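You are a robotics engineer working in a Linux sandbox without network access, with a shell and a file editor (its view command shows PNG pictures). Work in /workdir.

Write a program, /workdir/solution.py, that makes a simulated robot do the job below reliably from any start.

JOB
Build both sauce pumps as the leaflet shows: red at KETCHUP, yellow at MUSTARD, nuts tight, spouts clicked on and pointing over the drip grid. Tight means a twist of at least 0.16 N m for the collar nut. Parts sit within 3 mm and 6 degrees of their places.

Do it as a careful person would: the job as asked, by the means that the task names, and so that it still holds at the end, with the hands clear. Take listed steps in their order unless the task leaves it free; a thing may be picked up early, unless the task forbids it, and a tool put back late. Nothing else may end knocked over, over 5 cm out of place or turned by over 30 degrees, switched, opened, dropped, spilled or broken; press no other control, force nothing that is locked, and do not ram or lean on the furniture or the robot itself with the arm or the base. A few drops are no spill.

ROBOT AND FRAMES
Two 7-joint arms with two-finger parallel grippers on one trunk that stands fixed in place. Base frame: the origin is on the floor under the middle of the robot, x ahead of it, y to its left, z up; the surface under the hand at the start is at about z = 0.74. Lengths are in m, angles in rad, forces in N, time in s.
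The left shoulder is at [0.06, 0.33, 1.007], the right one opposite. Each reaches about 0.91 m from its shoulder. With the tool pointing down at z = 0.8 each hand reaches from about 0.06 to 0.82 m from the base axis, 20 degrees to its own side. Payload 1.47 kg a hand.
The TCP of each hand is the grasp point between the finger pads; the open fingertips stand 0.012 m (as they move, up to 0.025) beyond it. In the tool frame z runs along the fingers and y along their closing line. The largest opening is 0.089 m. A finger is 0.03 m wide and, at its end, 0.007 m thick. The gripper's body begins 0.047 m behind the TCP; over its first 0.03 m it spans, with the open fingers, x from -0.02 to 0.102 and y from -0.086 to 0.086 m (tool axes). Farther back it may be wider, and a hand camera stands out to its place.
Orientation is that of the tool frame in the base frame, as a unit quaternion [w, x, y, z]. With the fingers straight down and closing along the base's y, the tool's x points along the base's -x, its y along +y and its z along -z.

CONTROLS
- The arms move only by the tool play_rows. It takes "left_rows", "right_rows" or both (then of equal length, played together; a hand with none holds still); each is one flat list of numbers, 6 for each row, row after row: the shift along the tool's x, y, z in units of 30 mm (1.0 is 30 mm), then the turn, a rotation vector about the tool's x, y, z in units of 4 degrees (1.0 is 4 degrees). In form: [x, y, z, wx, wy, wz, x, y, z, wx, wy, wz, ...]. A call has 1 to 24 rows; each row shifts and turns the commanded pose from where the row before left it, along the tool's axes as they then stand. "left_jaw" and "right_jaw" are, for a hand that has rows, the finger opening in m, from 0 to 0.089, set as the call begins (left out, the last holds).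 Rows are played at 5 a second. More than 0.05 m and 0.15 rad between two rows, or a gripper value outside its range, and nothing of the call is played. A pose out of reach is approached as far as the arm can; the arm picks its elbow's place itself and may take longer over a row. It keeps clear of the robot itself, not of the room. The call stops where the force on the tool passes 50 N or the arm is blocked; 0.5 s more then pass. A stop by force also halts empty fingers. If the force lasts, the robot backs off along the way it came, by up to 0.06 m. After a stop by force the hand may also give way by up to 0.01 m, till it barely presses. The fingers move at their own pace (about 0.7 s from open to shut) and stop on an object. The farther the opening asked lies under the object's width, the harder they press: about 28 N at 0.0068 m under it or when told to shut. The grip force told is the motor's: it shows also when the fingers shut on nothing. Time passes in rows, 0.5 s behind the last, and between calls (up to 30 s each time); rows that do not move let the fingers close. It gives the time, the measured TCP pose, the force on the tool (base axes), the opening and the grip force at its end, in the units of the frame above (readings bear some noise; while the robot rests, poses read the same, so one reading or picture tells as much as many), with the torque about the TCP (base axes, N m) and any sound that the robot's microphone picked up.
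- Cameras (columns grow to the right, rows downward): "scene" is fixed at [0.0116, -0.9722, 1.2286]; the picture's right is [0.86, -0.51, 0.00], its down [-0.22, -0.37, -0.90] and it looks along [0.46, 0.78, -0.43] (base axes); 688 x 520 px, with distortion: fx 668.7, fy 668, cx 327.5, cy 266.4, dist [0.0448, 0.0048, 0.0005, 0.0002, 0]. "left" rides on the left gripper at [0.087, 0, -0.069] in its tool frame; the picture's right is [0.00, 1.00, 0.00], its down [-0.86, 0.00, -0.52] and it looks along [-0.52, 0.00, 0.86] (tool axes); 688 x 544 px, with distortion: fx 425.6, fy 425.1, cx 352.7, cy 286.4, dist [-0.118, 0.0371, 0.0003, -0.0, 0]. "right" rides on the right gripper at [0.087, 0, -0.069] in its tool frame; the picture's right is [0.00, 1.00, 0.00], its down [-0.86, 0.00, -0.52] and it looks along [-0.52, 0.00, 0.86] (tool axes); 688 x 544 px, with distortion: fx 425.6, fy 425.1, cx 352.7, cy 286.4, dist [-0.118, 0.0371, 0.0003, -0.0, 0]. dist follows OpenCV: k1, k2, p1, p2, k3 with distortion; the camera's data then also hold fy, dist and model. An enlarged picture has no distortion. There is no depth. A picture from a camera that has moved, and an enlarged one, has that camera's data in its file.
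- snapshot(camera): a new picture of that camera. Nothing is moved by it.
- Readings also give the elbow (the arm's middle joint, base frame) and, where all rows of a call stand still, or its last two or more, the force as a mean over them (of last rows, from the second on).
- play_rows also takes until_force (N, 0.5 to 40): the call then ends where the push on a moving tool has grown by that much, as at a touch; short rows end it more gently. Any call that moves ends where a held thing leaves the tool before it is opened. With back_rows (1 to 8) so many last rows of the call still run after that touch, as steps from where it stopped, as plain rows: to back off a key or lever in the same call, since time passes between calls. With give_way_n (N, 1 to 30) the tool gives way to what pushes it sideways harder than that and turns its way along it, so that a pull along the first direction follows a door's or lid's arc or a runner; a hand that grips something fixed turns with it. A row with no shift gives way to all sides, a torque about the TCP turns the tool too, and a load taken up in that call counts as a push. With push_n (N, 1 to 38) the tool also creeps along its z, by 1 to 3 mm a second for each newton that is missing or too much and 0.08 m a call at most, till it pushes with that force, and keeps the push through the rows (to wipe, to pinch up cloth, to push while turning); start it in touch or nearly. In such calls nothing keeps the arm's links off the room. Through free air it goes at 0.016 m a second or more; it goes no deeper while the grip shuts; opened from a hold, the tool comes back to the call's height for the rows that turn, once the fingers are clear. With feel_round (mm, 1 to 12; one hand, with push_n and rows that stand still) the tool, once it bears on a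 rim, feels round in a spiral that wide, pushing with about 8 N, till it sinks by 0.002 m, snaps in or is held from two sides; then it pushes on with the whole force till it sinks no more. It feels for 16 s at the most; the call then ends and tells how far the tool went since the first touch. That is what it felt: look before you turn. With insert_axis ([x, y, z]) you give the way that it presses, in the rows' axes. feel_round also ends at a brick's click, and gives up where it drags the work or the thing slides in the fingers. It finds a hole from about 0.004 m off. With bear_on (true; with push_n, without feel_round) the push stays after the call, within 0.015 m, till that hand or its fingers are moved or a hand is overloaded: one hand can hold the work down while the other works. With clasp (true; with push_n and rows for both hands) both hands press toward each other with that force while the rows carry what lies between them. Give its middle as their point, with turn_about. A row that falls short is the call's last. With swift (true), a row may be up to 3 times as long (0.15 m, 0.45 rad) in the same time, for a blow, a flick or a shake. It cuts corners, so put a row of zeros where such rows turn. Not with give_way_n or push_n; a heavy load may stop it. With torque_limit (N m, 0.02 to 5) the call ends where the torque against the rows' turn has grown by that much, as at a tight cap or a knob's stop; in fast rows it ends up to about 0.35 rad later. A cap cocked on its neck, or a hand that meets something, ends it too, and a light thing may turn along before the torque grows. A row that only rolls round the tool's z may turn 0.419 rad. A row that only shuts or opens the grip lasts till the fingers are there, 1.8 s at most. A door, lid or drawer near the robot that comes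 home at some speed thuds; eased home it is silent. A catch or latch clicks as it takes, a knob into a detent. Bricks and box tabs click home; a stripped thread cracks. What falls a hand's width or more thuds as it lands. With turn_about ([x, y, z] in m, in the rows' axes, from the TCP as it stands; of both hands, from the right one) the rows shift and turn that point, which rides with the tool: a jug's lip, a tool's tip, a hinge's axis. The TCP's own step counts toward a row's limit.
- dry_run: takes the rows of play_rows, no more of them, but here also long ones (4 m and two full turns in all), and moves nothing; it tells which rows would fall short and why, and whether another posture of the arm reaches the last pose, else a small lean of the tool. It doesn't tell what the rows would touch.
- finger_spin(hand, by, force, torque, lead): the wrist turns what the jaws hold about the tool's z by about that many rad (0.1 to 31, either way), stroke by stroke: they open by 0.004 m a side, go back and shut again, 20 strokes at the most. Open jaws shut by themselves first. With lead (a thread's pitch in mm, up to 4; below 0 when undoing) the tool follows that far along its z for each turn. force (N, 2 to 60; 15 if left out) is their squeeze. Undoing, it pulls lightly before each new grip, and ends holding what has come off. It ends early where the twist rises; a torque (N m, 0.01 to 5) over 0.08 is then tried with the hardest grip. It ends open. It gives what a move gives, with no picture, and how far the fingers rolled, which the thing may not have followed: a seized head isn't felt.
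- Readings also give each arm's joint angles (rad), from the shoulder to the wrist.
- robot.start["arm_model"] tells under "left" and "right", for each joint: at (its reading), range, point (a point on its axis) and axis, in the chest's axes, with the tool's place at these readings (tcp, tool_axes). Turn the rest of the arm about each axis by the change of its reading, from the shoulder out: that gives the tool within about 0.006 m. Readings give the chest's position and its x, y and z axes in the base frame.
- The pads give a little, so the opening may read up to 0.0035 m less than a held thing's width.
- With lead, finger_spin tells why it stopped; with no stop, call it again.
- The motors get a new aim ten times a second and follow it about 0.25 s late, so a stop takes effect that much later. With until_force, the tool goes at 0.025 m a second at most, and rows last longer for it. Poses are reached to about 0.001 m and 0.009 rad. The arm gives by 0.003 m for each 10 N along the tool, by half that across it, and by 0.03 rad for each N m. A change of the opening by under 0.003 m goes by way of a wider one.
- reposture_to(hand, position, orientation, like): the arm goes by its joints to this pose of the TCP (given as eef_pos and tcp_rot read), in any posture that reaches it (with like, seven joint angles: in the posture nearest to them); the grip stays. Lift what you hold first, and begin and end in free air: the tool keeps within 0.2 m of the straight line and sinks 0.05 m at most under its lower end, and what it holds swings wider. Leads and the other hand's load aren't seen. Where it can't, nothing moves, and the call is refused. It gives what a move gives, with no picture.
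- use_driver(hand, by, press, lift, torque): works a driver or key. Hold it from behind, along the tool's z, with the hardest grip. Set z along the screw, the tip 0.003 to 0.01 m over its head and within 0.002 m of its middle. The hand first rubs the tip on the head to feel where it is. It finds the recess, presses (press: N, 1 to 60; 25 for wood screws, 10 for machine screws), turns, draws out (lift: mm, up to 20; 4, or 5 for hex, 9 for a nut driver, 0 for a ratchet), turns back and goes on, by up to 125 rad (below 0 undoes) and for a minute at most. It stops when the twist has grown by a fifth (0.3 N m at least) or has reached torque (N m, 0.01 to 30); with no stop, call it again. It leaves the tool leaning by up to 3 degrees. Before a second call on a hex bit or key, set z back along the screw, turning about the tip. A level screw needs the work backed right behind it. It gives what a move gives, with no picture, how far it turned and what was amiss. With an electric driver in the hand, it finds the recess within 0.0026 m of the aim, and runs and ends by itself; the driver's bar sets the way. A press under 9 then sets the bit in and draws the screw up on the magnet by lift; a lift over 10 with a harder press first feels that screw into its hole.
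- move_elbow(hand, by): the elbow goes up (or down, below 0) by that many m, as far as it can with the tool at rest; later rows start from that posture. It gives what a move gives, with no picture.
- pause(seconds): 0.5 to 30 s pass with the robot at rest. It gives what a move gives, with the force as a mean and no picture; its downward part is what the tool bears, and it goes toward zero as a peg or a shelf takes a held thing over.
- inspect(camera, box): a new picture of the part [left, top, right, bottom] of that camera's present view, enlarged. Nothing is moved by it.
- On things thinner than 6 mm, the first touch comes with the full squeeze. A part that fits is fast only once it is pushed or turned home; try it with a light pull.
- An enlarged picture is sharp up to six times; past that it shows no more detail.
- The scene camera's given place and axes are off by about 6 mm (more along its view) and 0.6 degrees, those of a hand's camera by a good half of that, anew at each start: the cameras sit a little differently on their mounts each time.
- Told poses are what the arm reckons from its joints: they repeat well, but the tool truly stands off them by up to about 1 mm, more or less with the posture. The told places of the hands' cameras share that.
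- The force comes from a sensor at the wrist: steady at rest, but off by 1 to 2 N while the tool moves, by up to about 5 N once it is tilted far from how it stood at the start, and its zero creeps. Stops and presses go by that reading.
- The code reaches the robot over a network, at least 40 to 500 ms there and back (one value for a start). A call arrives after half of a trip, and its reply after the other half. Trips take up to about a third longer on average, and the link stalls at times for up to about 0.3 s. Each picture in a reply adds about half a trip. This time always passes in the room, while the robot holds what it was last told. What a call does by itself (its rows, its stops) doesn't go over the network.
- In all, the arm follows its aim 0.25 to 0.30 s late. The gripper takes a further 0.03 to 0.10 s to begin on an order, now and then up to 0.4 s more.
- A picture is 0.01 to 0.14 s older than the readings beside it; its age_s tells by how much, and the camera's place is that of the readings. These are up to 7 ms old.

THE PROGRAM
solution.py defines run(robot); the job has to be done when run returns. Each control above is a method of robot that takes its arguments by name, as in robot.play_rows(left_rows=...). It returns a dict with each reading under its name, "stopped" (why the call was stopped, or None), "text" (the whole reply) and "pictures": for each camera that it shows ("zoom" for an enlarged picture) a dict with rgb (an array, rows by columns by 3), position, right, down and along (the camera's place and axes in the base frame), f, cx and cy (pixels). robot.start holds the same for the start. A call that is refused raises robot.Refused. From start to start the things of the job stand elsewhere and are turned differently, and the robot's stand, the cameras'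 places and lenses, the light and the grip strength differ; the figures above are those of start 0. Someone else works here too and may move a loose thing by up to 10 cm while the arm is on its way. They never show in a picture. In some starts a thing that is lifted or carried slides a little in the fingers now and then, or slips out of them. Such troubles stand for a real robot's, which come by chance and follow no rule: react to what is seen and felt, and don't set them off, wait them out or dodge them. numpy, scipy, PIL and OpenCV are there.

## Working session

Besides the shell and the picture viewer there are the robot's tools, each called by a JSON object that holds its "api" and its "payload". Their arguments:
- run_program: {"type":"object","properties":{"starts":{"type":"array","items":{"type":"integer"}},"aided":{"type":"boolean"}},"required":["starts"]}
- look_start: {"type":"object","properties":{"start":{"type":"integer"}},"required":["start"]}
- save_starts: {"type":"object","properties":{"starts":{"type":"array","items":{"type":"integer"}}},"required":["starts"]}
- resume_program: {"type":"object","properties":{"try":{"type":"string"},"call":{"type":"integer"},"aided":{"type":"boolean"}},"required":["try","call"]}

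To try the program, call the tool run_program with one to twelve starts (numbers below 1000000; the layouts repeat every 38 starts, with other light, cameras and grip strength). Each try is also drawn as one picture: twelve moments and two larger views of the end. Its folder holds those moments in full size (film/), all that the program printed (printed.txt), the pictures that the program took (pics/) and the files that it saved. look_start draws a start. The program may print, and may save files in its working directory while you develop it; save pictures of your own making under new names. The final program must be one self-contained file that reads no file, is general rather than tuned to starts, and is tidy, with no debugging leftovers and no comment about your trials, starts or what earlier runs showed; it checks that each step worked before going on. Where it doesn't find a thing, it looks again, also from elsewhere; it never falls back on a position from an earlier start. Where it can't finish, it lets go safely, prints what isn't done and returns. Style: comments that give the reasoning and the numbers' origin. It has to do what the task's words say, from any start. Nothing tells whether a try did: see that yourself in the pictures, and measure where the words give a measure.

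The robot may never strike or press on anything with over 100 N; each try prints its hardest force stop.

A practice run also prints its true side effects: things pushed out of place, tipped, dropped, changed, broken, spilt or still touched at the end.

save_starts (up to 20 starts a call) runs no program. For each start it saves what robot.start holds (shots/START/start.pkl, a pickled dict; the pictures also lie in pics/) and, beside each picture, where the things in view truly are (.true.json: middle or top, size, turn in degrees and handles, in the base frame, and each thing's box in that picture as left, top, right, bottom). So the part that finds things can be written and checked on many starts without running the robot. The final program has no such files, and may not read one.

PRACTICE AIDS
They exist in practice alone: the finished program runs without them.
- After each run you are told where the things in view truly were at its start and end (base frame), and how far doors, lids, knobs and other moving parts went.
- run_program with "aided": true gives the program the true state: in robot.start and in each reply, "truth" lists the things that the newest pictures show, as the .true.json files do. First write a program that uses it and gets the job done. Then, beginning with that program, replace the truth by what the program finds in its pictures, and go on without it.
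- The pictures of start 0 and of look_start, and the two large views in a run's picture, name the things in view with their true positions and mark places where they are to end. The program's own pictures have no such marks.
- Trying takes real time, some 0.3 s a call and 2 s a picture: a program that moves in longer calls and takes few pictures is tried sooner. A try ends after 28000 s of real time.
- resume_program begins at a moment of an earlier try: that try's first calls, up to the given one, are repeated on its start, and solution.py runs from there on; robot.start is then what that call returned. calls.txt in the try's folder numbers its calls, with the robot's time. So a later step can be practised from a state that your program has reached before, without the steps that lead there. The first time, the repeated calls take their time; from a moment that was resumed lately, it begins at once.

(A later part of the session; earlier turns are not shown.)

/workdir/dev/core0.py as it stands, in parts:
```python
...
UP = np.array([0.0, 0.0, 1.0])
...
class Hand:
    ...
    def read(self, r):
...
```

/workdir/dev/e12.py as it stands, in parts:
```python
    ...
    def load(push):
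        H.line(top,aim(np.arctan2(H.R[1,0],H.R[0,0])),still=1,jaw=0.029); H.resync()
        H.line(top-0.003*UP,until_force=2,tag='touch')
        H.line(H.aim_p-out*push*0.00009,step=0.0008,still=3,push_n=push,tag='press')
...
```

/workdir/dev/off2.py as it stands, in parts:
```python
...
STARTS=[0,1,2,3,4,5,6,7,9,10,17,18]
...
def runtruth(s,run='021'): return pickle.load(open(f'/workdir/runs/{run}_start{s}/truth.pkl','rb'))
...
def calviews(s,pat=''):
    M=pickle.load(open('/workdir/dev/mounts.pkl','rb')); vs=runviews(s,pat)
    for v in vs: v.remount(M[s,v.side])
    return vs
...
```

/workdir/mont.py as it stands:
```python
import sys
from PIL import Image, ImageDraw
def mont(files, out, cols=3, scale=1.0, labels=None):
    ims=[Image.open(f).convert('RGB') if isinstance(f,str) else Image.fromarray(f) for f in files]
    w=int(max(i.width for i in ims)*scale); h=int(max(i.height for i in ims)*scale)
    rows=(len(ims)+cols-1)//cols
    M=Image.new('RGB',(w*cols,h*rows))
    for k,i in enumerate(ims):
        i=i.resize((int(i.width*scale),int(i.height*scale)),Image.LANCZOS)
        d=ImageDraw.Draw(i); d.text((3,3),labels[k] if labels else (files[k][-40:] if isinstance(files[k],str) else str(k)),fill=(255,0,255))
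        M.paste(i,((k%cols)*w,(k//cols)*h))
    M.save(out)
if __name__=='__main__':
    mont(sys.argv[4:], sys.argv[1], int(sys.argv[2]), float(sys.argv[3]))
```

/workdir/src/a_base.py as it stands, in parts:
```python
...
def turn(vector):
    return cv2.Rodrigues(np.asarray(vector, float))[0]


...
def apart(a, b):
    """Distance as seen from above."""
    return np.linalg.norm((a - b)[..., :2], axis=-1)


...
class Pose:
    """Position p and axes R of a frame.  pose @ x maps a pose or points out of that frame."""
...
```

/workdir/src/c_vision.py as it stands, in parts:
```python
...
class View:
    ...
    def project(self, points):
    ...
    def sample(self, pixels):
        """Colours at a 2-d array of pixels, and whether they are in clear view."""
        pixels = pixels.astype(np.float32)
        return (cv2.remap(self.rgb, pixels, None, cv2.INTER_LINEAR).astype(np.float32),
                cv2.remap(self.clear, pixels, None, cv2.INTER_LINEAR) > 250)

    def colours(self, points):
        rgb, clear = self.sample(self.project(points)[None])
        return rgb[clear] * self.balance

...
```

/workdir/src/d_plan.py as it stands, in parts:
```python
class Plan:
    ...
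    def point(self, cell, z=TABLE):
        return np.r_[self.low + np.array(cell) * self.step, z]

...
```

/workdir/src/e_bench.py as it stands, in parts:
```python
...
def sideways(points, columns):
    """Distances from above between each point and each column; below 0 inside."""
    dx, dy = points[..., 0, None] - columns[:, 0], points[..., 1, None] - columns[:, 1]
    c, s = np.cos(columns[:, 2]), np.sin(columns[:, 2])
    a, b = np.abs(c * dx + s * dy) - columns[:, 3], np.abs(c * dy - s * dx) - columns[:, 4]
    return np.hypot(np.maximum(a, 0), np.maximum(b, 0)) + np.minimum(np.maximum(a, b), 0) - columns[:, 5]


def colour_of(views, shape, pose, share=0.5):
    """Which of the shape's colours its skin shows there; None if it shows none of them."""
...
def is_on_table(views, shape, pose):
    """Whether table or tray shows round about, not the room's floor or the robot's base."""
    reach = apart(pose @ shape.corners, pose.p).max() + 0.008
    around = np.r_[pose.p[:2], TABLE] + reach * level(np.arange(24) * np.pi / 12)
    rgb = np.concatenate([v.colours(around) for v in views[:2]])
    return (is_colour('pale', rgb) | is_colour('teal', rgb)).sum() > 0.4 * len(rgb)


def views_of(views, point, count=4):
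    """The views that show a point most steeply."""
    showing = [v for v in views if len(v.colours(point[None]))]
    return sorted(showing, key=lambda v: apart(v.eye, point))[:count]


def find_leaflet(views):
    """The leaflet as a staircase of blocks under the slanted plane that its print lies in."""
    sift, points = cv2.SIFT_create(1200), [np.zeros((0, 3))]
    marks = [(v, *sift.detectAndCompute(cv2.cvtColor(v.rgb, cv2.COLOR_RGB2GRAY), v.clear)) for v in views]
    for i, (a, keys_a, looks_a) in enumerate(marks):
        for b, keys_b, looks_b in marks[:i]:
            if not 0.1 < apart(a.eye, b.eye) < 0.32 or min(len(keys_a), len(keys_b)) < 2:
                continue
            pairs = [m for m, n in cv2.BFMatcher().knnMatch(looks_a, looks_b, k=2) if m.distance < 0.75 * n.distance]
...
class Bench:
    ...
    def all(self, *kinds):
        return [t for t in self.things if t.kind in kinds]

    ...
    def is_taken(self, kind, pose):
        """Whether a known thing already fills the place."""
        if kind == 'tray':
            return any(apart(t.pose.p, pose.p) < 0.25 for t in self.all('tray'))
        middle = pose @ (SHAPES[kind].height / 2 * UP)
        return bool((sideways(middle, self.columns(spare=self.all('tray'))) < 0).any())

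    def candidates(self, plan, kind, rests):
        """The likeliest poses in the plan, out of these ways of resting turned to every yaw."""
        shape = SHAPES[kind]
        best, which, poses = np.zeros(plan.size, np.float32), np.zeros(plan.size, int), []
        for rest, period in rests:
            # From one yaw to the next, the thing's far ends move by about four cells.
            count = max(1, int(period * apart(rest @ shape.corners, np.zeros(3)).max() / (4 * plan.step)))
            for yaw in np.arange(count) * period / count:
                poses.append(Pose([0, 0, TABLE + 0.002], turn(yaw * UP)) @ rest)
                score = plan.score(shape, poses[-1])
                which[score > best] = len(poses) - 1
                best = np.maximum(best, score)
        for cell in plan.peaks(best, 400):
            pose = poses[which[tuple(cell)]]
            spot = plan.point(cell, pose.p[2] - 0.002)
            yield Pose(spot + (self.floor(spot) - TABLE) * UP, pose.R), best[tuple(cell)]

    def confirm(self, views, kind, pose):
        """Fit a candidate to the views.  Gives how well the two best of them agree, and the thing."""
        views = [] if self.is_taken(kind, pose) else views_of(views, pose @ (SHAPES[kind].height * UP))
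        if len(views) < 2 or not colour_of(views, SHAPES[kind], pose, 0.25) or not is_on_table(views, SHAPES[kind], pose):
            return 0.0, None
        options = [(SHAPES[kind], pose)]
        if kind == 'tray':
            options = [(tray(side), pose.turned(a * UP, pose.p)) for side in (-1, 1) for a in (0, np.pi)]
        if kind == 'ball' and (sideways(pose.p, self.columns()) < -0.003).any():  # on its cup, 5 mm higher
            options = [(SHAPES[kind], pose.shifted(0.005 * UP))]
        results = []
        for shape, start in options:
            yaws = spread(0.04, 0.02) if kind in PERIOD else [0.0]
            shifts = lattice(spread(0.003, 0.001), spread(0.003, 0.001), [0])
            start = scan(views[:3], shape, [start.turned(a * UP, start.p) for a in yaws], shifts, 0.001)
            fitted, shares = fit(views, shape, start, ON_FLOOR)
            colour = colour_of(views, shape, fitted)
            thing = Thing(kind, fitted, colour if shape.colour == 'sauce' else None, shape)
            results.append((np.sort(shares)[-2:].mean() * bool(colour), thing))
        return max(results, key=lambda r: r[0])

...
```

View /workdir/v/m.png

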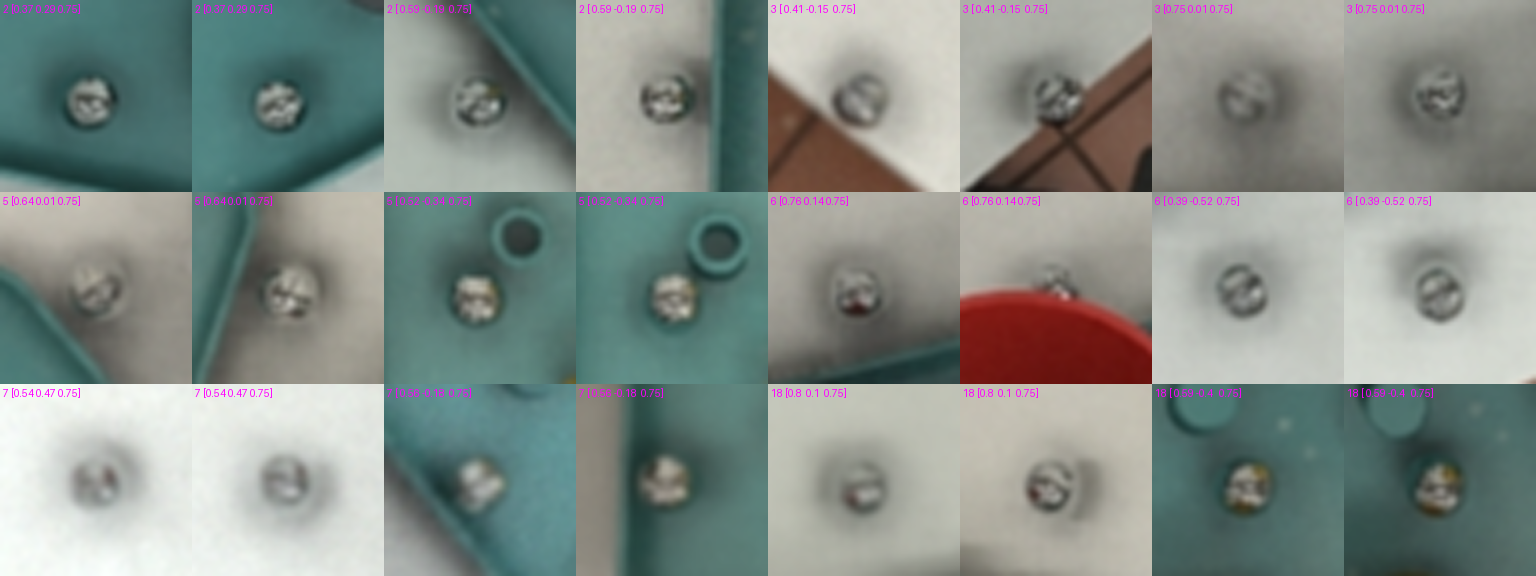

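```bash
cd /workdir; python3 - <<'E'
s=open('src/e_bench.py').read()
a=s.index('def views_of('); b=s.index('def find_leaflet')
s=s[:a]+s[b:]
s=s.replace('''    def candidates(self''','''    def views_of(self, views, point, count=4):
        """The views that show a point most steeply, with no known thing in front of it."""
        columns, showing = self.columns(spare=self.all('tray')), []
        for view in sorted(views, key=lambda v: apart(v.eye, point)):
            sight = point + np.linspace(0.02, 0.6, 40)[:, None] * (view.eye - point)
            if len(view.colours(point[None])) and not ((sideways(sight, columns) < 0) & (sight[:, 2:] < columns[:, 6])).any():
                showing.append(view)
            if len(showing) == count:
                break
        return showing

    def candidates(self''')
s=s.replace('''        views = [] if self.is_taken(kind, pose) else views_of(views, pose @ (SHAPES[kind].height * UP))
        if len(views) < 2 or not colour_of(views, SHAPES[kind], pose, 0.25) or not is_on_table(views, SHAPES[kind], pose):
            return 0.0, None
''','''        views = [] if self.is_taken(kind, pose) else self.views_of(views, pose @ (SHAPES[kind].height * UP))
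        if len(views) < 2 or not colour_of(views, SHAPES[kind], pose, 0.25):
            return 0.0, None
        if SHAPES[kind].colour != 'sauce' and not is_on_table(views, SHAPES[kind], pose):
            return 0.0, None
''')
open('src/e_bench.py','w').write(s)
E
(python3 dev/t8.py 1 3 5 > /tmp/a.txt 2>&1 &) ; python3 dev/t8.py 6 7 10 > /tmp/b.txt 2>&1; sleep 3; cut -c1-330 /tmp/a.txt /tmp/b.txt | sed 's/tray.*spring/spring/'; cat dev/e14.py; grep -n "def zoom" -A14 dev/vis0.py; grep -n "def keep" -A8 dev/vis0.py
```

```text
1 2s 25s [] 2  spring .84/.56 .79/.53 .52/.65 .25/.39 ball .67/.52 .73/.46 .47/.31 .00/.26
3 2s 37s [] 2  spring .78/.55 .82/.45 .44/.39 .24/.38 ball .77/.51 .68/.35 .23/.21 .00/.23
5 2s 26s [] 2  spring .84/.60 .82/.60 .52/.66 .39/.40 ball .76/.60 .57/.28 .49/.22 .49/.21
6 2s 39s ['MISSING ball'] 2  spring .77/.51 .83/.45 .47/.40 .40/.39 ball .74/.62 .44/.28 .39/.25 .41/.21
7 2s 39s ['spring 20 [590.8 525.1 740.0 y0.0 t0.0]'] 2  spring .66/.57 .52/.62 .35/.41 .52/.22 ball .77/.58 .63/.55 .60/.35 .51/.28
10 2s 38s [] 2  spring .83/.52 .71/.61 .38/.49 .34/.35 ball .66/.65 .74/.55 .54/.39 .46/.23
def run(robot):
    L, H = setup(robot)
    log(H.r['text'][-300:])
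    H.line(H.aim_p+0.0003*H.force[2]*UP,still=1,tag='unload'); H.resync()
    z=H.p.copy()
    H.line(H.p+0.008*UP,until_force=4,step=0.001,tag='pull'); tr(H,'spout','plunger'); scene(H,H.p-0.03*UP,'a')
    H.line(H.p+0.03*UP,until_force=4,step=0.002,tag='pull'); tr(H,'spout','plunger'); scene(H,H.p-0.03*UP,'a')
    H.line(z-0.003*UP,until_force=4,step=0.002,tag='down')
    H.line(H.aim_p,jaw=0.05,still=3); H.line(H.aim_p+0.05*UP); H.line(H.aim_p,jaw=0.0,still=4)
    H.line(H.aim_p-0.04*UP,until_force=3,step=0.002,tag='top')
    for push in (20,28,36):
        press(H,push,8); tr(H,'yellow spout','plunger'); scene(H,H.p-0.04*UP,'a')
    H.line(H.p+0.08*UP); tr(H,'spout','plunger')
192:def zoom(H, P, size, tag='z'):
193-    pic = H.robot.start['pictures'][H.side]
194-    R0 = Rotation.from_quat(np.roll(H.robot.start[H.side + '_tcp_rot'], -1)).as_matrix()
195-    probe = View(pic, getattr(H, 'mount', np.zeros(6)))
196-    P0 = np.array(H.robot.start[H.side + '_eef_pos']) + R0 @ H.R.T @ (np.array(P) - H.p)
197-    half = np.clip(size / probe.pixel(P0) / 2, 46, 272) * np.array([688 / 544, 1])
198-    mid = np.clip(probe.project(P0), half, [688, 544] - half)
199-    pic = H.robot.inspect(camera=H.side, box=[int(round(b)) for b in np.r_[mid - half, mid + half]])['pictures']['zoom']
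200-    v = View(pic, getattr(H, 'mount', np.zeros(6)), (H.p, H.R, H.width)); keep(v, H.side + '_' + tag)
201-    return v
183:def keep(view, tag):
184-    COUNT[0] += 1
185-    ok, buf = cv2.imencode('.png', view.rgb)
186-    d = dict(view.__dict__); d['rgb'] = buf; del d['clear']
187-    pickle.dump(d, open(f'v{COUNT[0]:03d}_{tag}.pkl', 'wb'))
188-def snap(H, tag='v'):
189-    pic = H.robot.snapshot(camera=H.side)['pictures'][H.side]
190-    v = View(pic, getattr(H, 'mount', np.zeros(6)), (H.p, H.R, H.width)); keep(v, H.side + '_' + tag)
191-    return v
```

```bash
cd /workdir; cat dev/e13.py | head -50; python3 -c "
import pickle,numpy as np
S=pickle.load(open('runs/021_start0/start.pkl','rb'))
m=S['arm_model']['right']
for k in ('at','range','point','axis','tcp'): print(k,np.round(m[k],3).tolist())
for s in (0,1,2,3,4,5,6,7,9,10,17,18):
    S=pickle.load(open(f'runs/021_start{s}/start.pkl','rb')); print(s,S['chest position'],S['left_eef_pos'],S['right_eef_pos'],S['left_tcp_rot'])
"; grep -c . runs/020_start0/log.txt; cut -c1-200 runs/020_start0/log.txt | head -5
```

```text
def run(robot):
    L, H = setup(robot)
    H.line(H.p+0.1*UP,jaw=0.03)
    rod=look(H,'plunger',np.array([0.377,-0.067,0.832]),0.6,0.08)
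    foot=look(H,'ring',np.array([0.365,-0.415,0.744]),-1.57,0.08)
    held=grab(H, foot, 0.002, 0.022, 0.036)
    p=carry(H, held, rod*[1,1,0]+0.8885*UP, 0.0, 0.050)
    insert(H,p,3); scene(H,rod+0.07*UP,'a'); let_go(H,0.036); tr(H,'ring','plunger','nut')
    rod=look(H,'plunger',np.array([0.377,-0.067,0.832]),0.6,0.08)
    foot=look(H,'spout',np.array([0.364,-0.363,0.744]),-1.57,0.16); tr(H,'spout')
    held=grab(H, foot, 0.004, 0.034, 0.05)
    p=carry(H, held, rod*[1,1,0]+0.932*UP, np.radians(-92), 0.008)
    lower(H,p,3,0.03); scene(H,rod+0.09*UP,'a'); tr(H,'spout','plunger')
    for push in (6,10,15,20):
        press(H,push,8); tr(H,'yellow spout','plunger'); scene(H,rod+0.09*UP,'a')
at [0.957, -0.189, -0.448, 2.034, -0.085, 1.28, -2.601]
range [[-3.054, 3.054], [-2.025, 2.059], [-3.054, 3.054], [-0.052, 3.159], [-3.054, 3.054], [-1.658, 3.107], [-3.054, 3.054]]
point [[0.06, -0.33, 0.0], [0.06, -0.33, 0.0], [0.028, -0.375, 0.288], [0.074, -0.35, 0.297], [0.377, -0.176, 0.272], [0.377, -0.176, 0.272], [0.442, -0.136, 0.176]]
axis [[0.0, 0.0, 1.0], [-0.818, 0.576, 0.0], [-0.108, -0.154, 0.982], [-0.492, 0.867, 0.082], [0.821, 0.493, -0.287], [-0.515, 0.857, -0.0], [0.0, -0.0, -1.0]]
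tcp [0.442, -0.136, 0.026]
0 [0.0, 0.0001, 1.0069] [0.4309, 0.2828, 1.0059] [0.4425, -0.1365, 1.0328] [0.0, 0.0, 1.0, 0.0]
1 [0.0002, 0.0003, 1.0069] [0.3999, 0.2332, 1.0657] [0.4272, -0.1768, 1.029] [0.0, 0.0, 1.0, 0.0]
2 [-0.0, -0.0002, 1.007] [0.443, 0.298, 1.0169] [0.3869, -0.0548, 1.0692] [-0.001, -0.001, 1.0, 0.002]
3 [0.0, 0.0001, 1.007] [0.3898, 0.2493, 1.0837] [0.4317, -0.1672, 1.0653] [0.0, 0.0, 1.0, 0.0]
4 [-0.0001, 0.0, 1.007] [0.3762, 0.1069, 1.0845] [0.3608, -0.1511, 1.0909] [0.0, 0.0, 1.0, 0.0]
5 [0.0001, -0.0, 1.0071] [0.3819, 0.086, 1.0874] [0.413, -0.2093, 1.0681] [0.0, 0.0, 1.0, 0.002]
6 [0.0, 0.0001, 1.007] [0.4537, 0.0931, 1.0537] [0.4024, -0.2273, 1.0576] [0.0, 0.0, 1.0, 0.0]
7 [-0.0, -0.0001, 1.0068] [0.457, 0.3829, 1.067] [0.3835, -0.0799, 1.0561] [0.0, 0.0, 1.0, 0.0]
9 [0.0002, -0.0001, 1.0069] [0.4174, 0.2005, 1.0138] [0.4362, -0.1539, 1.0135] [0.0, -0.001, 1.0, -0.001]
10 [-0.0001, -0.0001, 1.0071] [0.4207, 0.1932, 1.0161] [0.4696, -0.1789, 1.0238] [0.0, 0.0, 1.0, 0.0]
17 [0.0001, -0.0002, 1.0071] [0.4701, 0.2539, 1.0189] [0.4234, -0.1873, 1.0846] [0.0, -0.001, 1.0, 0.0]
18 [-0.0, -0.0001, 1.007] [0.3874, 0.0564, 1.0733] [0.4312, -0.3149, 1.0036] [0.0, -0.001, 1.0, 0.001]
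34
ment: [-0.17, 0.22, -0.03]
right_gripper_width: 0.0339
right_finger_force: 28.2
right_joint angles: [0.635, -0.164, 0.054, 2.274, 0.014, 1.026, 2.288]
right_elbow: [0.0621, -0.325, 1.305]
```

```bash
cd /workdir; cat dev/e12.py; for r in 017 018; do echo == $r; sed -n '/^def run/,$p' runs/${r}_start0/solution.py | diff -q - dev/e12.py; done; grep -E "roll|press|T nut" runs/018_start0/log.txt | sed -E 's/ q \[.*\]//; s/err.*w 0/w 0/' | cut -c1-170 | tail -24
```

```text
def run(robot):
    L, H = setup(robot)
    REL[0]=-1020
    top=np.array([0.376,-0.068,0.8885+0.0253+0.002])
    b=H.bearing(top); out=np.array([np.cos(b),np.sin(b),0])
    H.line(top)
    roll(H,-0.3-H.q[6],step=0.4,tag='back')
    def load(push):
        H.line(top,aim(np.arctan2(H.R[1,0],H.R[0,0])),still=1,jaw=0.029); H.resync()
        H.line(top-0.003*UP,until_force=2,tag='touch')
        H.line(H.aim_p-out*push*0.00009,step=0.0008,still=3,push_n=push,tag='press')
    def unload():
        H.line(H.aim_p+(0.003+0.0003*H.force[2])*UP,still=1,tag='unload'); H.resync()
    for sign,lims in ((1,(0.08,0.12,0.16,0.2,0.24,0.28,0.32,0.4)),(-1,(0.08,0.12,0.16,0.2,0.24,0.28,0.32))):
        for lim in lims:
            load(36)
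            roll(H,sign*0.48,step=0.02,push_n=36,torque_limit=lim); s=H.r['stopped']; log('   T top',sign,'lim',lim,'STOP' if s else 'free'); tr2(H,1)
            unload()
            if not s: break
== 017
Files - and dev/e12.py differ
== 018
585.1 press r [ 0.3766 -0.0676  0.9125] w 0.0303 5.3 f [-8.6 -5.7 36.2] m [-0.42  0.31  0.04] 
594.0 roll r [ 0.3809 -0.0682  0.9124] w 0.0303 5.9 f [ 1.7 -5.6 36.3] m [-0.71  0.31  0.23] 
   T nut [0.376, -0.066, 0.878] 74.0 cyl 26.0 rel -1032.0 lid -98.0 pl 0.882 z 0.9124 f [ 1.7 -5.8 36.8] mz [np.float64(0.1)]
601.7 press r [ 0.3772 -0.0675  0.9126] w 0.03 4.7 f [-7.7 -4.  34.8] m [-0.57  0.36  0.02] 
603.0 roll r [ 0.3774 -0.0677  0.9131] w 0.0279 0.0 f [-0.5 -0.1  2.5] m [-0.12  0.02  0.02] stopped in row 2 (right hand): the torque grew by the amount asked; the comma
   T nut [0.376, -0.067, 0.879] 74.0 cyl 26.0 rel -1032.0 lid -98.0 pl 0.882 z 0.9131 f [-0.2 -0.2  2. ] mz [np.float64(0.0)]
611.0 press r [ 0.3768 -0.0667  0.9128] w 0.03 4.7 f [-8.3 -4.1 36.1] m [-0.58  0.36  0.02] 
612.2 roll r [ 0.3769 -0.067   0.9133] w 0.0279 0.1 f [-0.6 -0.2  2.8] m [-0.09  0.04  0.01] stopped in row 2 (right hand): the torque grew by the amount asked; the comma
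   T nut [0.377, -0.067, 0.879] 75.0 cyl 27.0 rel -1032.0 lid -98.0 pl 0.882 z 0.9133 f [0.  0.  1.8] mz [np.float64(0.0)]
619.9 press r [ 0.3767 -0.0668  0.9126] w 0.0303 5.7 f [-8.2 -4.7 36. ] m [-0.52  0.39  0.  ] 
621.1 roll r [ 0.377  -0.0671  0.9131] w 0.0279 0.1 f [-1.3  0.1  3.2] m [-0.13 -0.02  0.01] stopped in row 2 (right hand): the torque grew by the amount asked; the comma
   T nut [0.377, -0.067, 0.879] 76.0 cyl 28.0 rel -1032.0 lid -97.0 pl 0.882 z 0.9131 f [0.2 0.  2.5] mz [np.float64(-0.01)]
629.1 press r [ 0.3762 -0.0668  0.9126] w 0.03 5.0 f [-8.6 -4.9 36.1] m [-0.55  0.34  0.  ] 
630.4 roll r [ 0.3764 -0.0671  0.9131] w 0.0279 0.1 f [-1.  -0.6  3.3] m [-0.03  0.03  0.01] stopped in row 2 (right hand): the torque grew by the amount asked; the comma
   T nut [0.377, -0.067, 0.879] 76.0 cyl 28.0 rel -1032.0 lid -97.0 pl 0.882 z 0.9131 f [-1.7 -0.6  3.2] mz [np.float64(0.0)]
638.5 press r [ 0.3761 -0.0673  0.9127] w 0.03 4.8 f [-7.7 -4.  34.5] m [-0.63  0.39  0.  ] 
639.8 roll r [ 0.3766 -0.0672  0.9133] w 0.0285 0.0 f [-1.7  0.2  3.9] m [-0.1   0.06  0.03] stopped in row 2 (right hand): the torque grew by the amount asked; the comma
   T nut [0.377, -0.067, 0.879] 77.0 cyl 29.0 rel -1032.0 lid -97.0 pl 0.882 z 0.9132 f [-1.6 -0.5  3.8] mz [np.float64(0.02)]
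647.7 press r [ 0.3759 -0.0673  0.9125] w 0.03 4.6 f [-8.2 -4.3 36.2] m [-0.65  0.44 -0.01] 
649.1 roll r [ 0.3763 -0.0678  0.9133] w 0.0279 0.1 f [-1.8 -0.2  3.6] m [-0.1  -0.04  0.02] stopped in row 3 (right hand): the torque grew by the amount asked; the comma
   T nut [0.377, -0.067, 0.879] 78.0 cyl 29.0 rel -1031.0 lid -97.0 pl 0.882 z 0.9132 f [-1.9 -0.4  3.5] mz [np.float64(0.01)]
657.3 press r [ 0.3758 -0.0667  0.9124] w 0.0303 4.7 f [-8.7 -4.1 36. ] m [-0.59  0.26 -0.01] 
658.7 roll r [ 0.3761 -0.0672  0.9133] w 0.0279 0.1 f [-1.   0.   3.7] m [-0.1   0.01  0.01] stopped in row 3 (right hand): the torque grew by the amount asked; the comma
   T nut [0.377, -0.067, 0.879] 79.0 cyl 30.0 rel -1031.0 lid -96.0 pl 0.882 z 0.9133 f [-0.9  0.1  2.8] mz [np.float64(0.0)]
```

```bash
cd /workdir; sed -n '/^def run/,$p' runs/017_start0/solution.py; grep -E "roll|T nut" runs/017_start0/log.txt | sed -E 's/ q \[.*\]//; s/err.*w 0/w 0/; s/np.float64//g; s/ +/ /g' | cut -c1-130 | head -44; echo; grep -E "roll|T nut" runs/018_start0/log.txt | sed -E 's/ q \[.*\]//; s/err.*w 0/w 0/; s/np.float64//g; s/ +/ /g' | cut -c1-110 | head -12
```

```text
def run(robot):
    L, H = setup(robot)
    REL[0]=-1020
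    c=np.array([0.376,-0.068,0.875+tip(0.042)])
    def back(c,jaw=None):
        roll(H,-2.2-H.q[6],step=0.4,tag='back')
        H.line(c,aim(np.arctan2(H.R[1,0],H.R[0,0])),still=1,jaw=jaw)
    for push,lims in ((10,(0.04,0.06,0.08,0.1,0.13)),(20,(0.08,0.11,0.14,0.17,0.2))):
        back(c)
        H.line(H.aim_p,jaw=0.0,still=3,tag='shut')
        for lim in lims:
            press(H,push,rows=3)
            roll(H,0.7,step=0.1,push_n=push,torque_limit=lim); s=H.r['stopped']; log('   T push',push,'lim',lim,'STOP' if s else 'free'); tr2(H,1)
            if not s: break
        H.line(H.aim_p+0.0003*H.force[2]*UP,still=1,tag='unload'); H.resync()
        H.line(H.p,jaw=0.054,still=2,tag='open'); H.resync()
    top=np.array([0.376,-0.068,0.8885+0.0253+0.002])
    H.line(top)
    for push,lims in ((20,(0.08,0.11,0.14,0.17,0.2)),(30,(0.11,0.14,0.17,0.2,0.25)),(38,(0.14,0.17,0.2,0.25,0.3))):
        back(top,0.026)
        for lim in lims:
            press(H,push,rows=5)
            roll(H,0.7,step=0.1,push_n=push,torque_limit=lim); s=H.r['stopped']; log('   T top push',push,'lim',lim,'STOP' if s else 'free'); tr2(H,1)
            if not s: break
        scene(H,c,'a')
        H.line(H.aim_p+(0.003+0.0003*H.force[2])*UP,still=1,tag='unload'); H.resync()
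525.5 roll r [ 0.3769 -0.0673 0.8991] w 0.0435 27.4 f [-0.7 -0.3 1. ] m [-0.1 -0.09 -0.02] stopped in row 2 (right hand): the torq
 T nut [0.378, -0.067, 0.879] 97.0 cyl 36.0 rel -1019.0 lid -95.0 pl 0.882 z 0.8991 f [-0.1 -0.4 0.8] mz [(-0.01)]
529.7 roll r [ 0.3767 -0.0667 0.8993] w 0.0435 27.8 f [-0.8 -0.8 1.5] m [-0.05 -0.02 0.01] stopped in row 2 (right hand): the torq
 T nut [0.378, -0.067, 0.879] 95.0 cyl 34.0 rel -1019.0 lid -95.0 pl 0.882 z 0.8993 f [-1.1 -0.3 0.8] mz [(0.02)]
534.0 roll r [ 0.3769 -0.0666 0.8992] w 0.0435 27.9 f [-0.5 -0.7 0.6] m [-0.09 -0.07 -0.01] stopped in row 3 (right hand): the tor
 T nut [0.378, -0.067, 0.879] 89.0 cyl 29.0 rel -1020.0 lid -95.0 pl 0.882 z 0.8992 f [-0.1 -1. 1.1] mz [(-0.01)]
538.2 roll r [ 0.3767 -0.0665 0.8992] w 0.0435 27.8 f [ 0.2 -0.9 0.3] m [-0.06 0. 0. ] stopped in row 2 (right hand): the torque g
 T nut [0.378, -0.067, 0.879] 86.0 cyl 26.0 rel -1020.0 lid -95.0 pl 0.882 z 0.8992 f [-0.3 -0.9 0.7] mz [(-0.01)]
544.1 roll r [ 0.3769 -0.0658 0.8989] w 0.0435 27.5 f [ 0.1 -0.2 0.8] m [-0.11 -0.02 -0.01] stopped in row 7 (right hand): the tor
 T nut [0.377, -0.067, 0.879] 55.0 cyl -5.0 rel -1020.0 lid -95.0 pl 0.882 z 0.8989 f [-0.2 -0.2 0.6] mz [(-0.01)]
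556.0 roll r [ 0.3777 -0.0677 0.8954] w 0.0423 25.8 f [-0.9 -0.6 1.6] m [-0.07 -0.12 -0.03] stopped in row 3 (right hand): the tor
 T nut [0.378, -0.067, 0.879] 54.0 cyl -6.0 rel -1020.0 lid -95.0 pl 0.882 z 0.8954 f [-0.8 -0.3 0.7] mz [(-0.01)]
560.0 roll r [ 0.3779 -0.0673 0.8953] w 0.0423 25.6 f [-0.8 -0.9 1.7] m [-0.14 -0.03 0. ] stopped in row 2 (right hand): the torqu
 T nut [0.378, -0.067, 0.879] 53.0 cyl -6.0 rel -1021.0 lid -95.0 pl 0.882 z 0.8953 f [-0.6 -0.9 0.9] mz [(-0.01)]
564.2 roll r [ 0.3776 -0.067 0.8951] w 0.0423 25.8 f [-0.7 -0.9 1.2] m [-0.11 -0.03 0. ] stopped in row 2 (right hand): the torque
 T nut [0.378, -0.067, 0.879] 52.0 cyl -6.0 rel -1022.0 lid -95.0 pl 0.882 z 0.8951 f [-0.9 -1.1 1. ] mz [(0.0)]
568.3 roll r [ 0.3776 -0.067 0.895 ] w 0.0423 25.4 f [-1.1 -0.9 0.9] m [-0.09 -0.1 0. ] stopped in row 2 (right hand): the torque 
 T nut [0.378, -0.067, 0.879] 51.0 cyl -6.0 rel -1023.0 lid -95.0 pl 0.882 z 0.895 f [-0.6 -0.8 0.6] mz [(-0.01)]
572.4 roll r [ 0.3775 -0.0668 0.8949] w 0.0423 26.7 f [-0.9 -0.3 0.5] m [-0.13 -0.08 0.01] stopped in row 2 (right hand): the torq
 T nut [0.377, -0.067, 0.879] 49.0 cyl -8.0 rel -1023.0 lid -95.0 pl 0.882 z 0.8949 f [-1. -0.5 0.7] mz [(0.0)]
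583.4 roll r [ 0.3767 -0.0672 0.9131] w 0.0255 0.0 f [-0.9 0.2 1.3] m [-0.1 -0.03 0.01] stopped in row 2 (right hand): the torque 
 T nut [0.377, -0.067, 0.879] 48.0 cyl -9.0 rel -1023.0 lid -95.0 pl 0.882 z 0.9131 f [-0.3 0.5 0.9] mz [(0.02)]
588.0 roll r [ 0.378 -0.0659 0.913 ] w 0.0261 0.0 f [-0.1 0.2 1.2] m [-0.09 0. 0.01] stopped in row 2 (right hand): the torque gre
 T nut [0.377, -0.067, 0.879] 47.0 cyl -10.0 rel -1023.0 lid -95.0 pl 0.882 z 0.913 f [-0.4 0.4 1.1] mz [(0.01)]
592.6 roll r [ 0.3794 -0.0648 0.9133] w 0.0255 0.0 f [-0.7 0.1 1.6] m [-0.1 0. 0.01] stopped in row 2 (right hand): the torque gre
 T nut [0.378, -0.067, 0.879] 42.0 cyl -14.0 rel -1024.0 lid -95.0 pl 0.882 z 0.9133 f [-0.2 0.1 1.2] mz [(0.0)]
597.5 roll r [ 0.382 -0.0634 0.9132] w 0.0261 0.1 f [-0.6 0. 1.7] m [-0.1 -0.02 0. ] stopped in row 3 (right hand): the held thing
 T nut [0.377, -0.067, 0.879] 36.0 cyl -21.0 rel -1023.0 lid -95.0 pl 0.882 z 0.9132 f [-0.8 0. 1.1] mz [(0.0)]
602.4 roll r [ 0.3847 -0.0624 0.9132] w 0.0261 0.5 f [-0.7 0.3 2.1] m [-0.11 0. 0. ] stopped in row 3 (right hand): the held thing
 T nut [0.378, -0.067, 0.879] 29.0 cyl -27.0 rel -1024.0 lid -95.0 pl 0.882 z 0.9133 f [-0.1 0.2 1.7] mz [(-0.01)]
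611.9 roll r [ 0.3776 -0.0669 0.9133] w 0.0249 0.1 f [-1.6 0. 3. ] m [-0.08 -0.05 0.02] stopped in row 2 (right hand): the torque 
 T nut [0.378, -0.067, 0.879] 29.0 cyl -27.0 rel -1024.0 lid -95.0 pl 0.882 z 0.9132 f [-0.8 0.7 1.8] mz [(0.0)]
616.5 roll r [ 0.379 -0.0661 0.9133] w 0.0249 0.0 f [-1.2 -0.5 2.5] m [-0.06 -0.03 0.01] stopped in row 2 (right hand): the torque
 T nut [0.378, -0.067, 0.879] 28.0 cyl -28.0 rel -1024.0 lid -95.0 pl 0.882 z 0.9134 f [-0.3 -0.7 2.5] mz [(0.01)]
621.1 roll r [ 0.3808 -0.0642 0.9135] w 0.0249 0.2 f [-0.9 -0.2 3. ] m [-0.12 -0.06 0.01] stopped in row 3 (right hand): the torqu
 T nut [0.378, -0.067, 0.879] 25.0 cyl -30.0 rel -1025.0 lid -96.0 pl 0.882 z 0.9135 f [-0.2 -0.7 2.6] mz [(0.0)]
625.8 roll r [ 0.383 -0.0626 0.9134] w 0.0249 0.1 f [-0.8 0. 3. ] m [-0.07 0.02 0. ] stopped in row 3 (right hand): the torque gre
 T nut [0.377, -0.067, 0.879] 24.0 cyl -30.0 rel -1026.0 lid -96.0 pl 0.882 z 0.9134 f [-0.8 -0.3 2.3] mz [(0.0)]
630.8 roll r [ 0.3864 -0.0627 0.9133] w 0.0252 0.6 f [-1.7 -1.1 3.6] m [ 0. -0.08 0.02] stopped in row 3 (right hand): the held th
 T nut [0.378, -0.066, 0.879] 21.0 cyl -33.0 rel -1026.0 lid -96.0 pl 0.882 z 0.9132 f [-1.5 -0.9 3.3] mz [(0.02)]
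639.8 roll r [ 0.3795 -0.0658 0.9131] w 0.0252 0.0 f [-0.6 0.6 3.2] m [-0.1 0.08 0.01] stopped in row 3 (right hand): the torque g
 T nut [0.378, -0.067, 0.879] 20.0 cyl -32.0 rel -1028.0 lid -96.0 pl 0.882 z 0.913 f [-0.4 1.3 2.8] mz [(0.0)]
644.4 roll r [ 0.3812 -0.0657 0.9134] w 0.0252 0.1 f [-1.5 0. 4.2] m [-0.04 -0.08 0. ] stopped in row 2 (right hand): the torque g
 T nut [0.378, -0.067, 0.879] 20.0 cyl -30.0 rel -1030.0 lid -96.0 pl 0.882 z 0.9131 f [-2.2 -0.1 4.5] mz [(0.0)]

525.8 roll r [ 0.3769 -0.0669 0.9133] w 0.0288 0.5 f [-0.9 -0.7 2.6] m [-0.01 0.01 0.03] stopped in row 2 (rig
 T nut [0.377, -0.067, 0.879] 97.0 cyl 37.0 rel -1020.0 lid -95.0 pl 0.882 z 0.9133 f [-0.4 -0.1 2. ] mz [(0.0
535.0 roll r [ 0.3769 -0.0679 0.9133] w 0.0288 0.1 f [-0.6 -1.1 3.5] m [0.04 0.15 0.01] stopped in row 2 (righ
 T nut [0.377, -0.067, 0.879] 97.0 cyl 37.0 rel -1020.0 lid -95.0 pl 0.882 z 0.9134 f [-0.1 -0.1 2.2] mz [(0.0
544.2 roll r [ 0.3767 -0.0675 0.9131] w 0.0288 0.5 f [-1.5 0.6 3. ] m [-0.19 -0.03 0. ] stopped in row 2 (righ
 T nut [0.378, -0.067, 0.879] 96.0 cyl 37.0 rel -1021.0 lid -95.0 pl 0.882 z 0.9131 f [-1.3 0.2 3.8] mz [(0.01
553.6 roll r [ 0.3758 -0.0674 0.9131] w 0.0288 0.2 f [-1.8 -0.5 5.7] m [-0.15 0.11 -0.01] stopped in row 3 (ri
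 T nut [0.378, -0.067, 0.879] 94.0 cyl 37.0 rel -1023.0 lid -95.0 pl 0.882 z 0.9131 f [-1.4 -0.4 3.2] mz [(0.0
563.2 roll r [ 0.3776 -0.0685 0.913 ] w 0.0288 0.4 f [-1.2 -0.1 2.3] m [-0.11 -0.05 0.02] stopped in row 3 (ri
 T nut [0.378, -0.067, 0.879] 93.0 cyl 37.0 rel -1024.0 lid -95.0 pl 0.882 z 0.913 f [-1.1 -0.1 2. ] mz [(0.01
577.1 roll r [ 0.3785 -0.0661 0.9128] w 0.0285 0.0 f [-1.6 -0.3 4.6] m [-0.08 -0.02 0. ] stopped in row 17 (ri
 T nut [0.378, -0.067, 0.879] 83.0 cyl 33.0 rel -1030.0 lid -96.0 pl 0.882 z 0.9129 f [-0.8 -0.3 4.7] mz [(0.0
```

```bash
cd /workdir; cat > dev/t12.py <<'E'
exec(open('/workdir/dev/off2.py').read())
import copy
fs=[];labs=[]
for s in STARTS:
    T=runtruth(s); vs=calviews(s,'survey'); t=[t for t in T if 'stand' in t['name']][0]
    P=Pose(np.r_[t['centre'][:2],TABLE],turn(np.radians(t['yaw'])*UP))
    X,Z=np.meshgrid(np.arange(-122,122,.5),np.arange(70,0,-.5)); G=P@(np.stack([X,X*0-30,Z],-1)*MM)
    def sc(v):
        ok=v.sample(v.project(G))[1].mean(); d=v.eye-P.p; return ok*(-(P.R[:,1]@d)/(d@d))
    v=max(vs,key=sc); im=v.sample(v.project(G))[0]
    cv2.imwrite(f'/tmp/b{s}.png',im[...,::-1]); fs.append(f'/tmp/b{s}.png'); labs.append(f'{s} {sc(v):.2f}')
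mont(fs,'v/m.png',3,1.0,labs)
f=sorted(glob.glob('runs/019_start0/v*right*.pkl'))[0]; d=pickle.load(open(f,'rb')); p,R,w=d['tool']; print(f,R.T@d['told'][1],d['f'],d['c'],cv2.imdecode(d['rgb'],1).shape)
E
python3 dev/t12.py
```

```text
runs/019_start0/v001_right_plunger.pkl [[-0.0003 -0.8551 -0.5185]
 [ 1.     -0.0014  0.0019]
 [-0.0023 -0.5185  0.8551]] [1304.6 1304.6] [346.2 344.1] (541, 688, 3)[ WARN:0@1.534] global loadsave.cpp:1063 imwrite_ Unsupported depth image for selected encoder is fallbacked to CV_8U.
```

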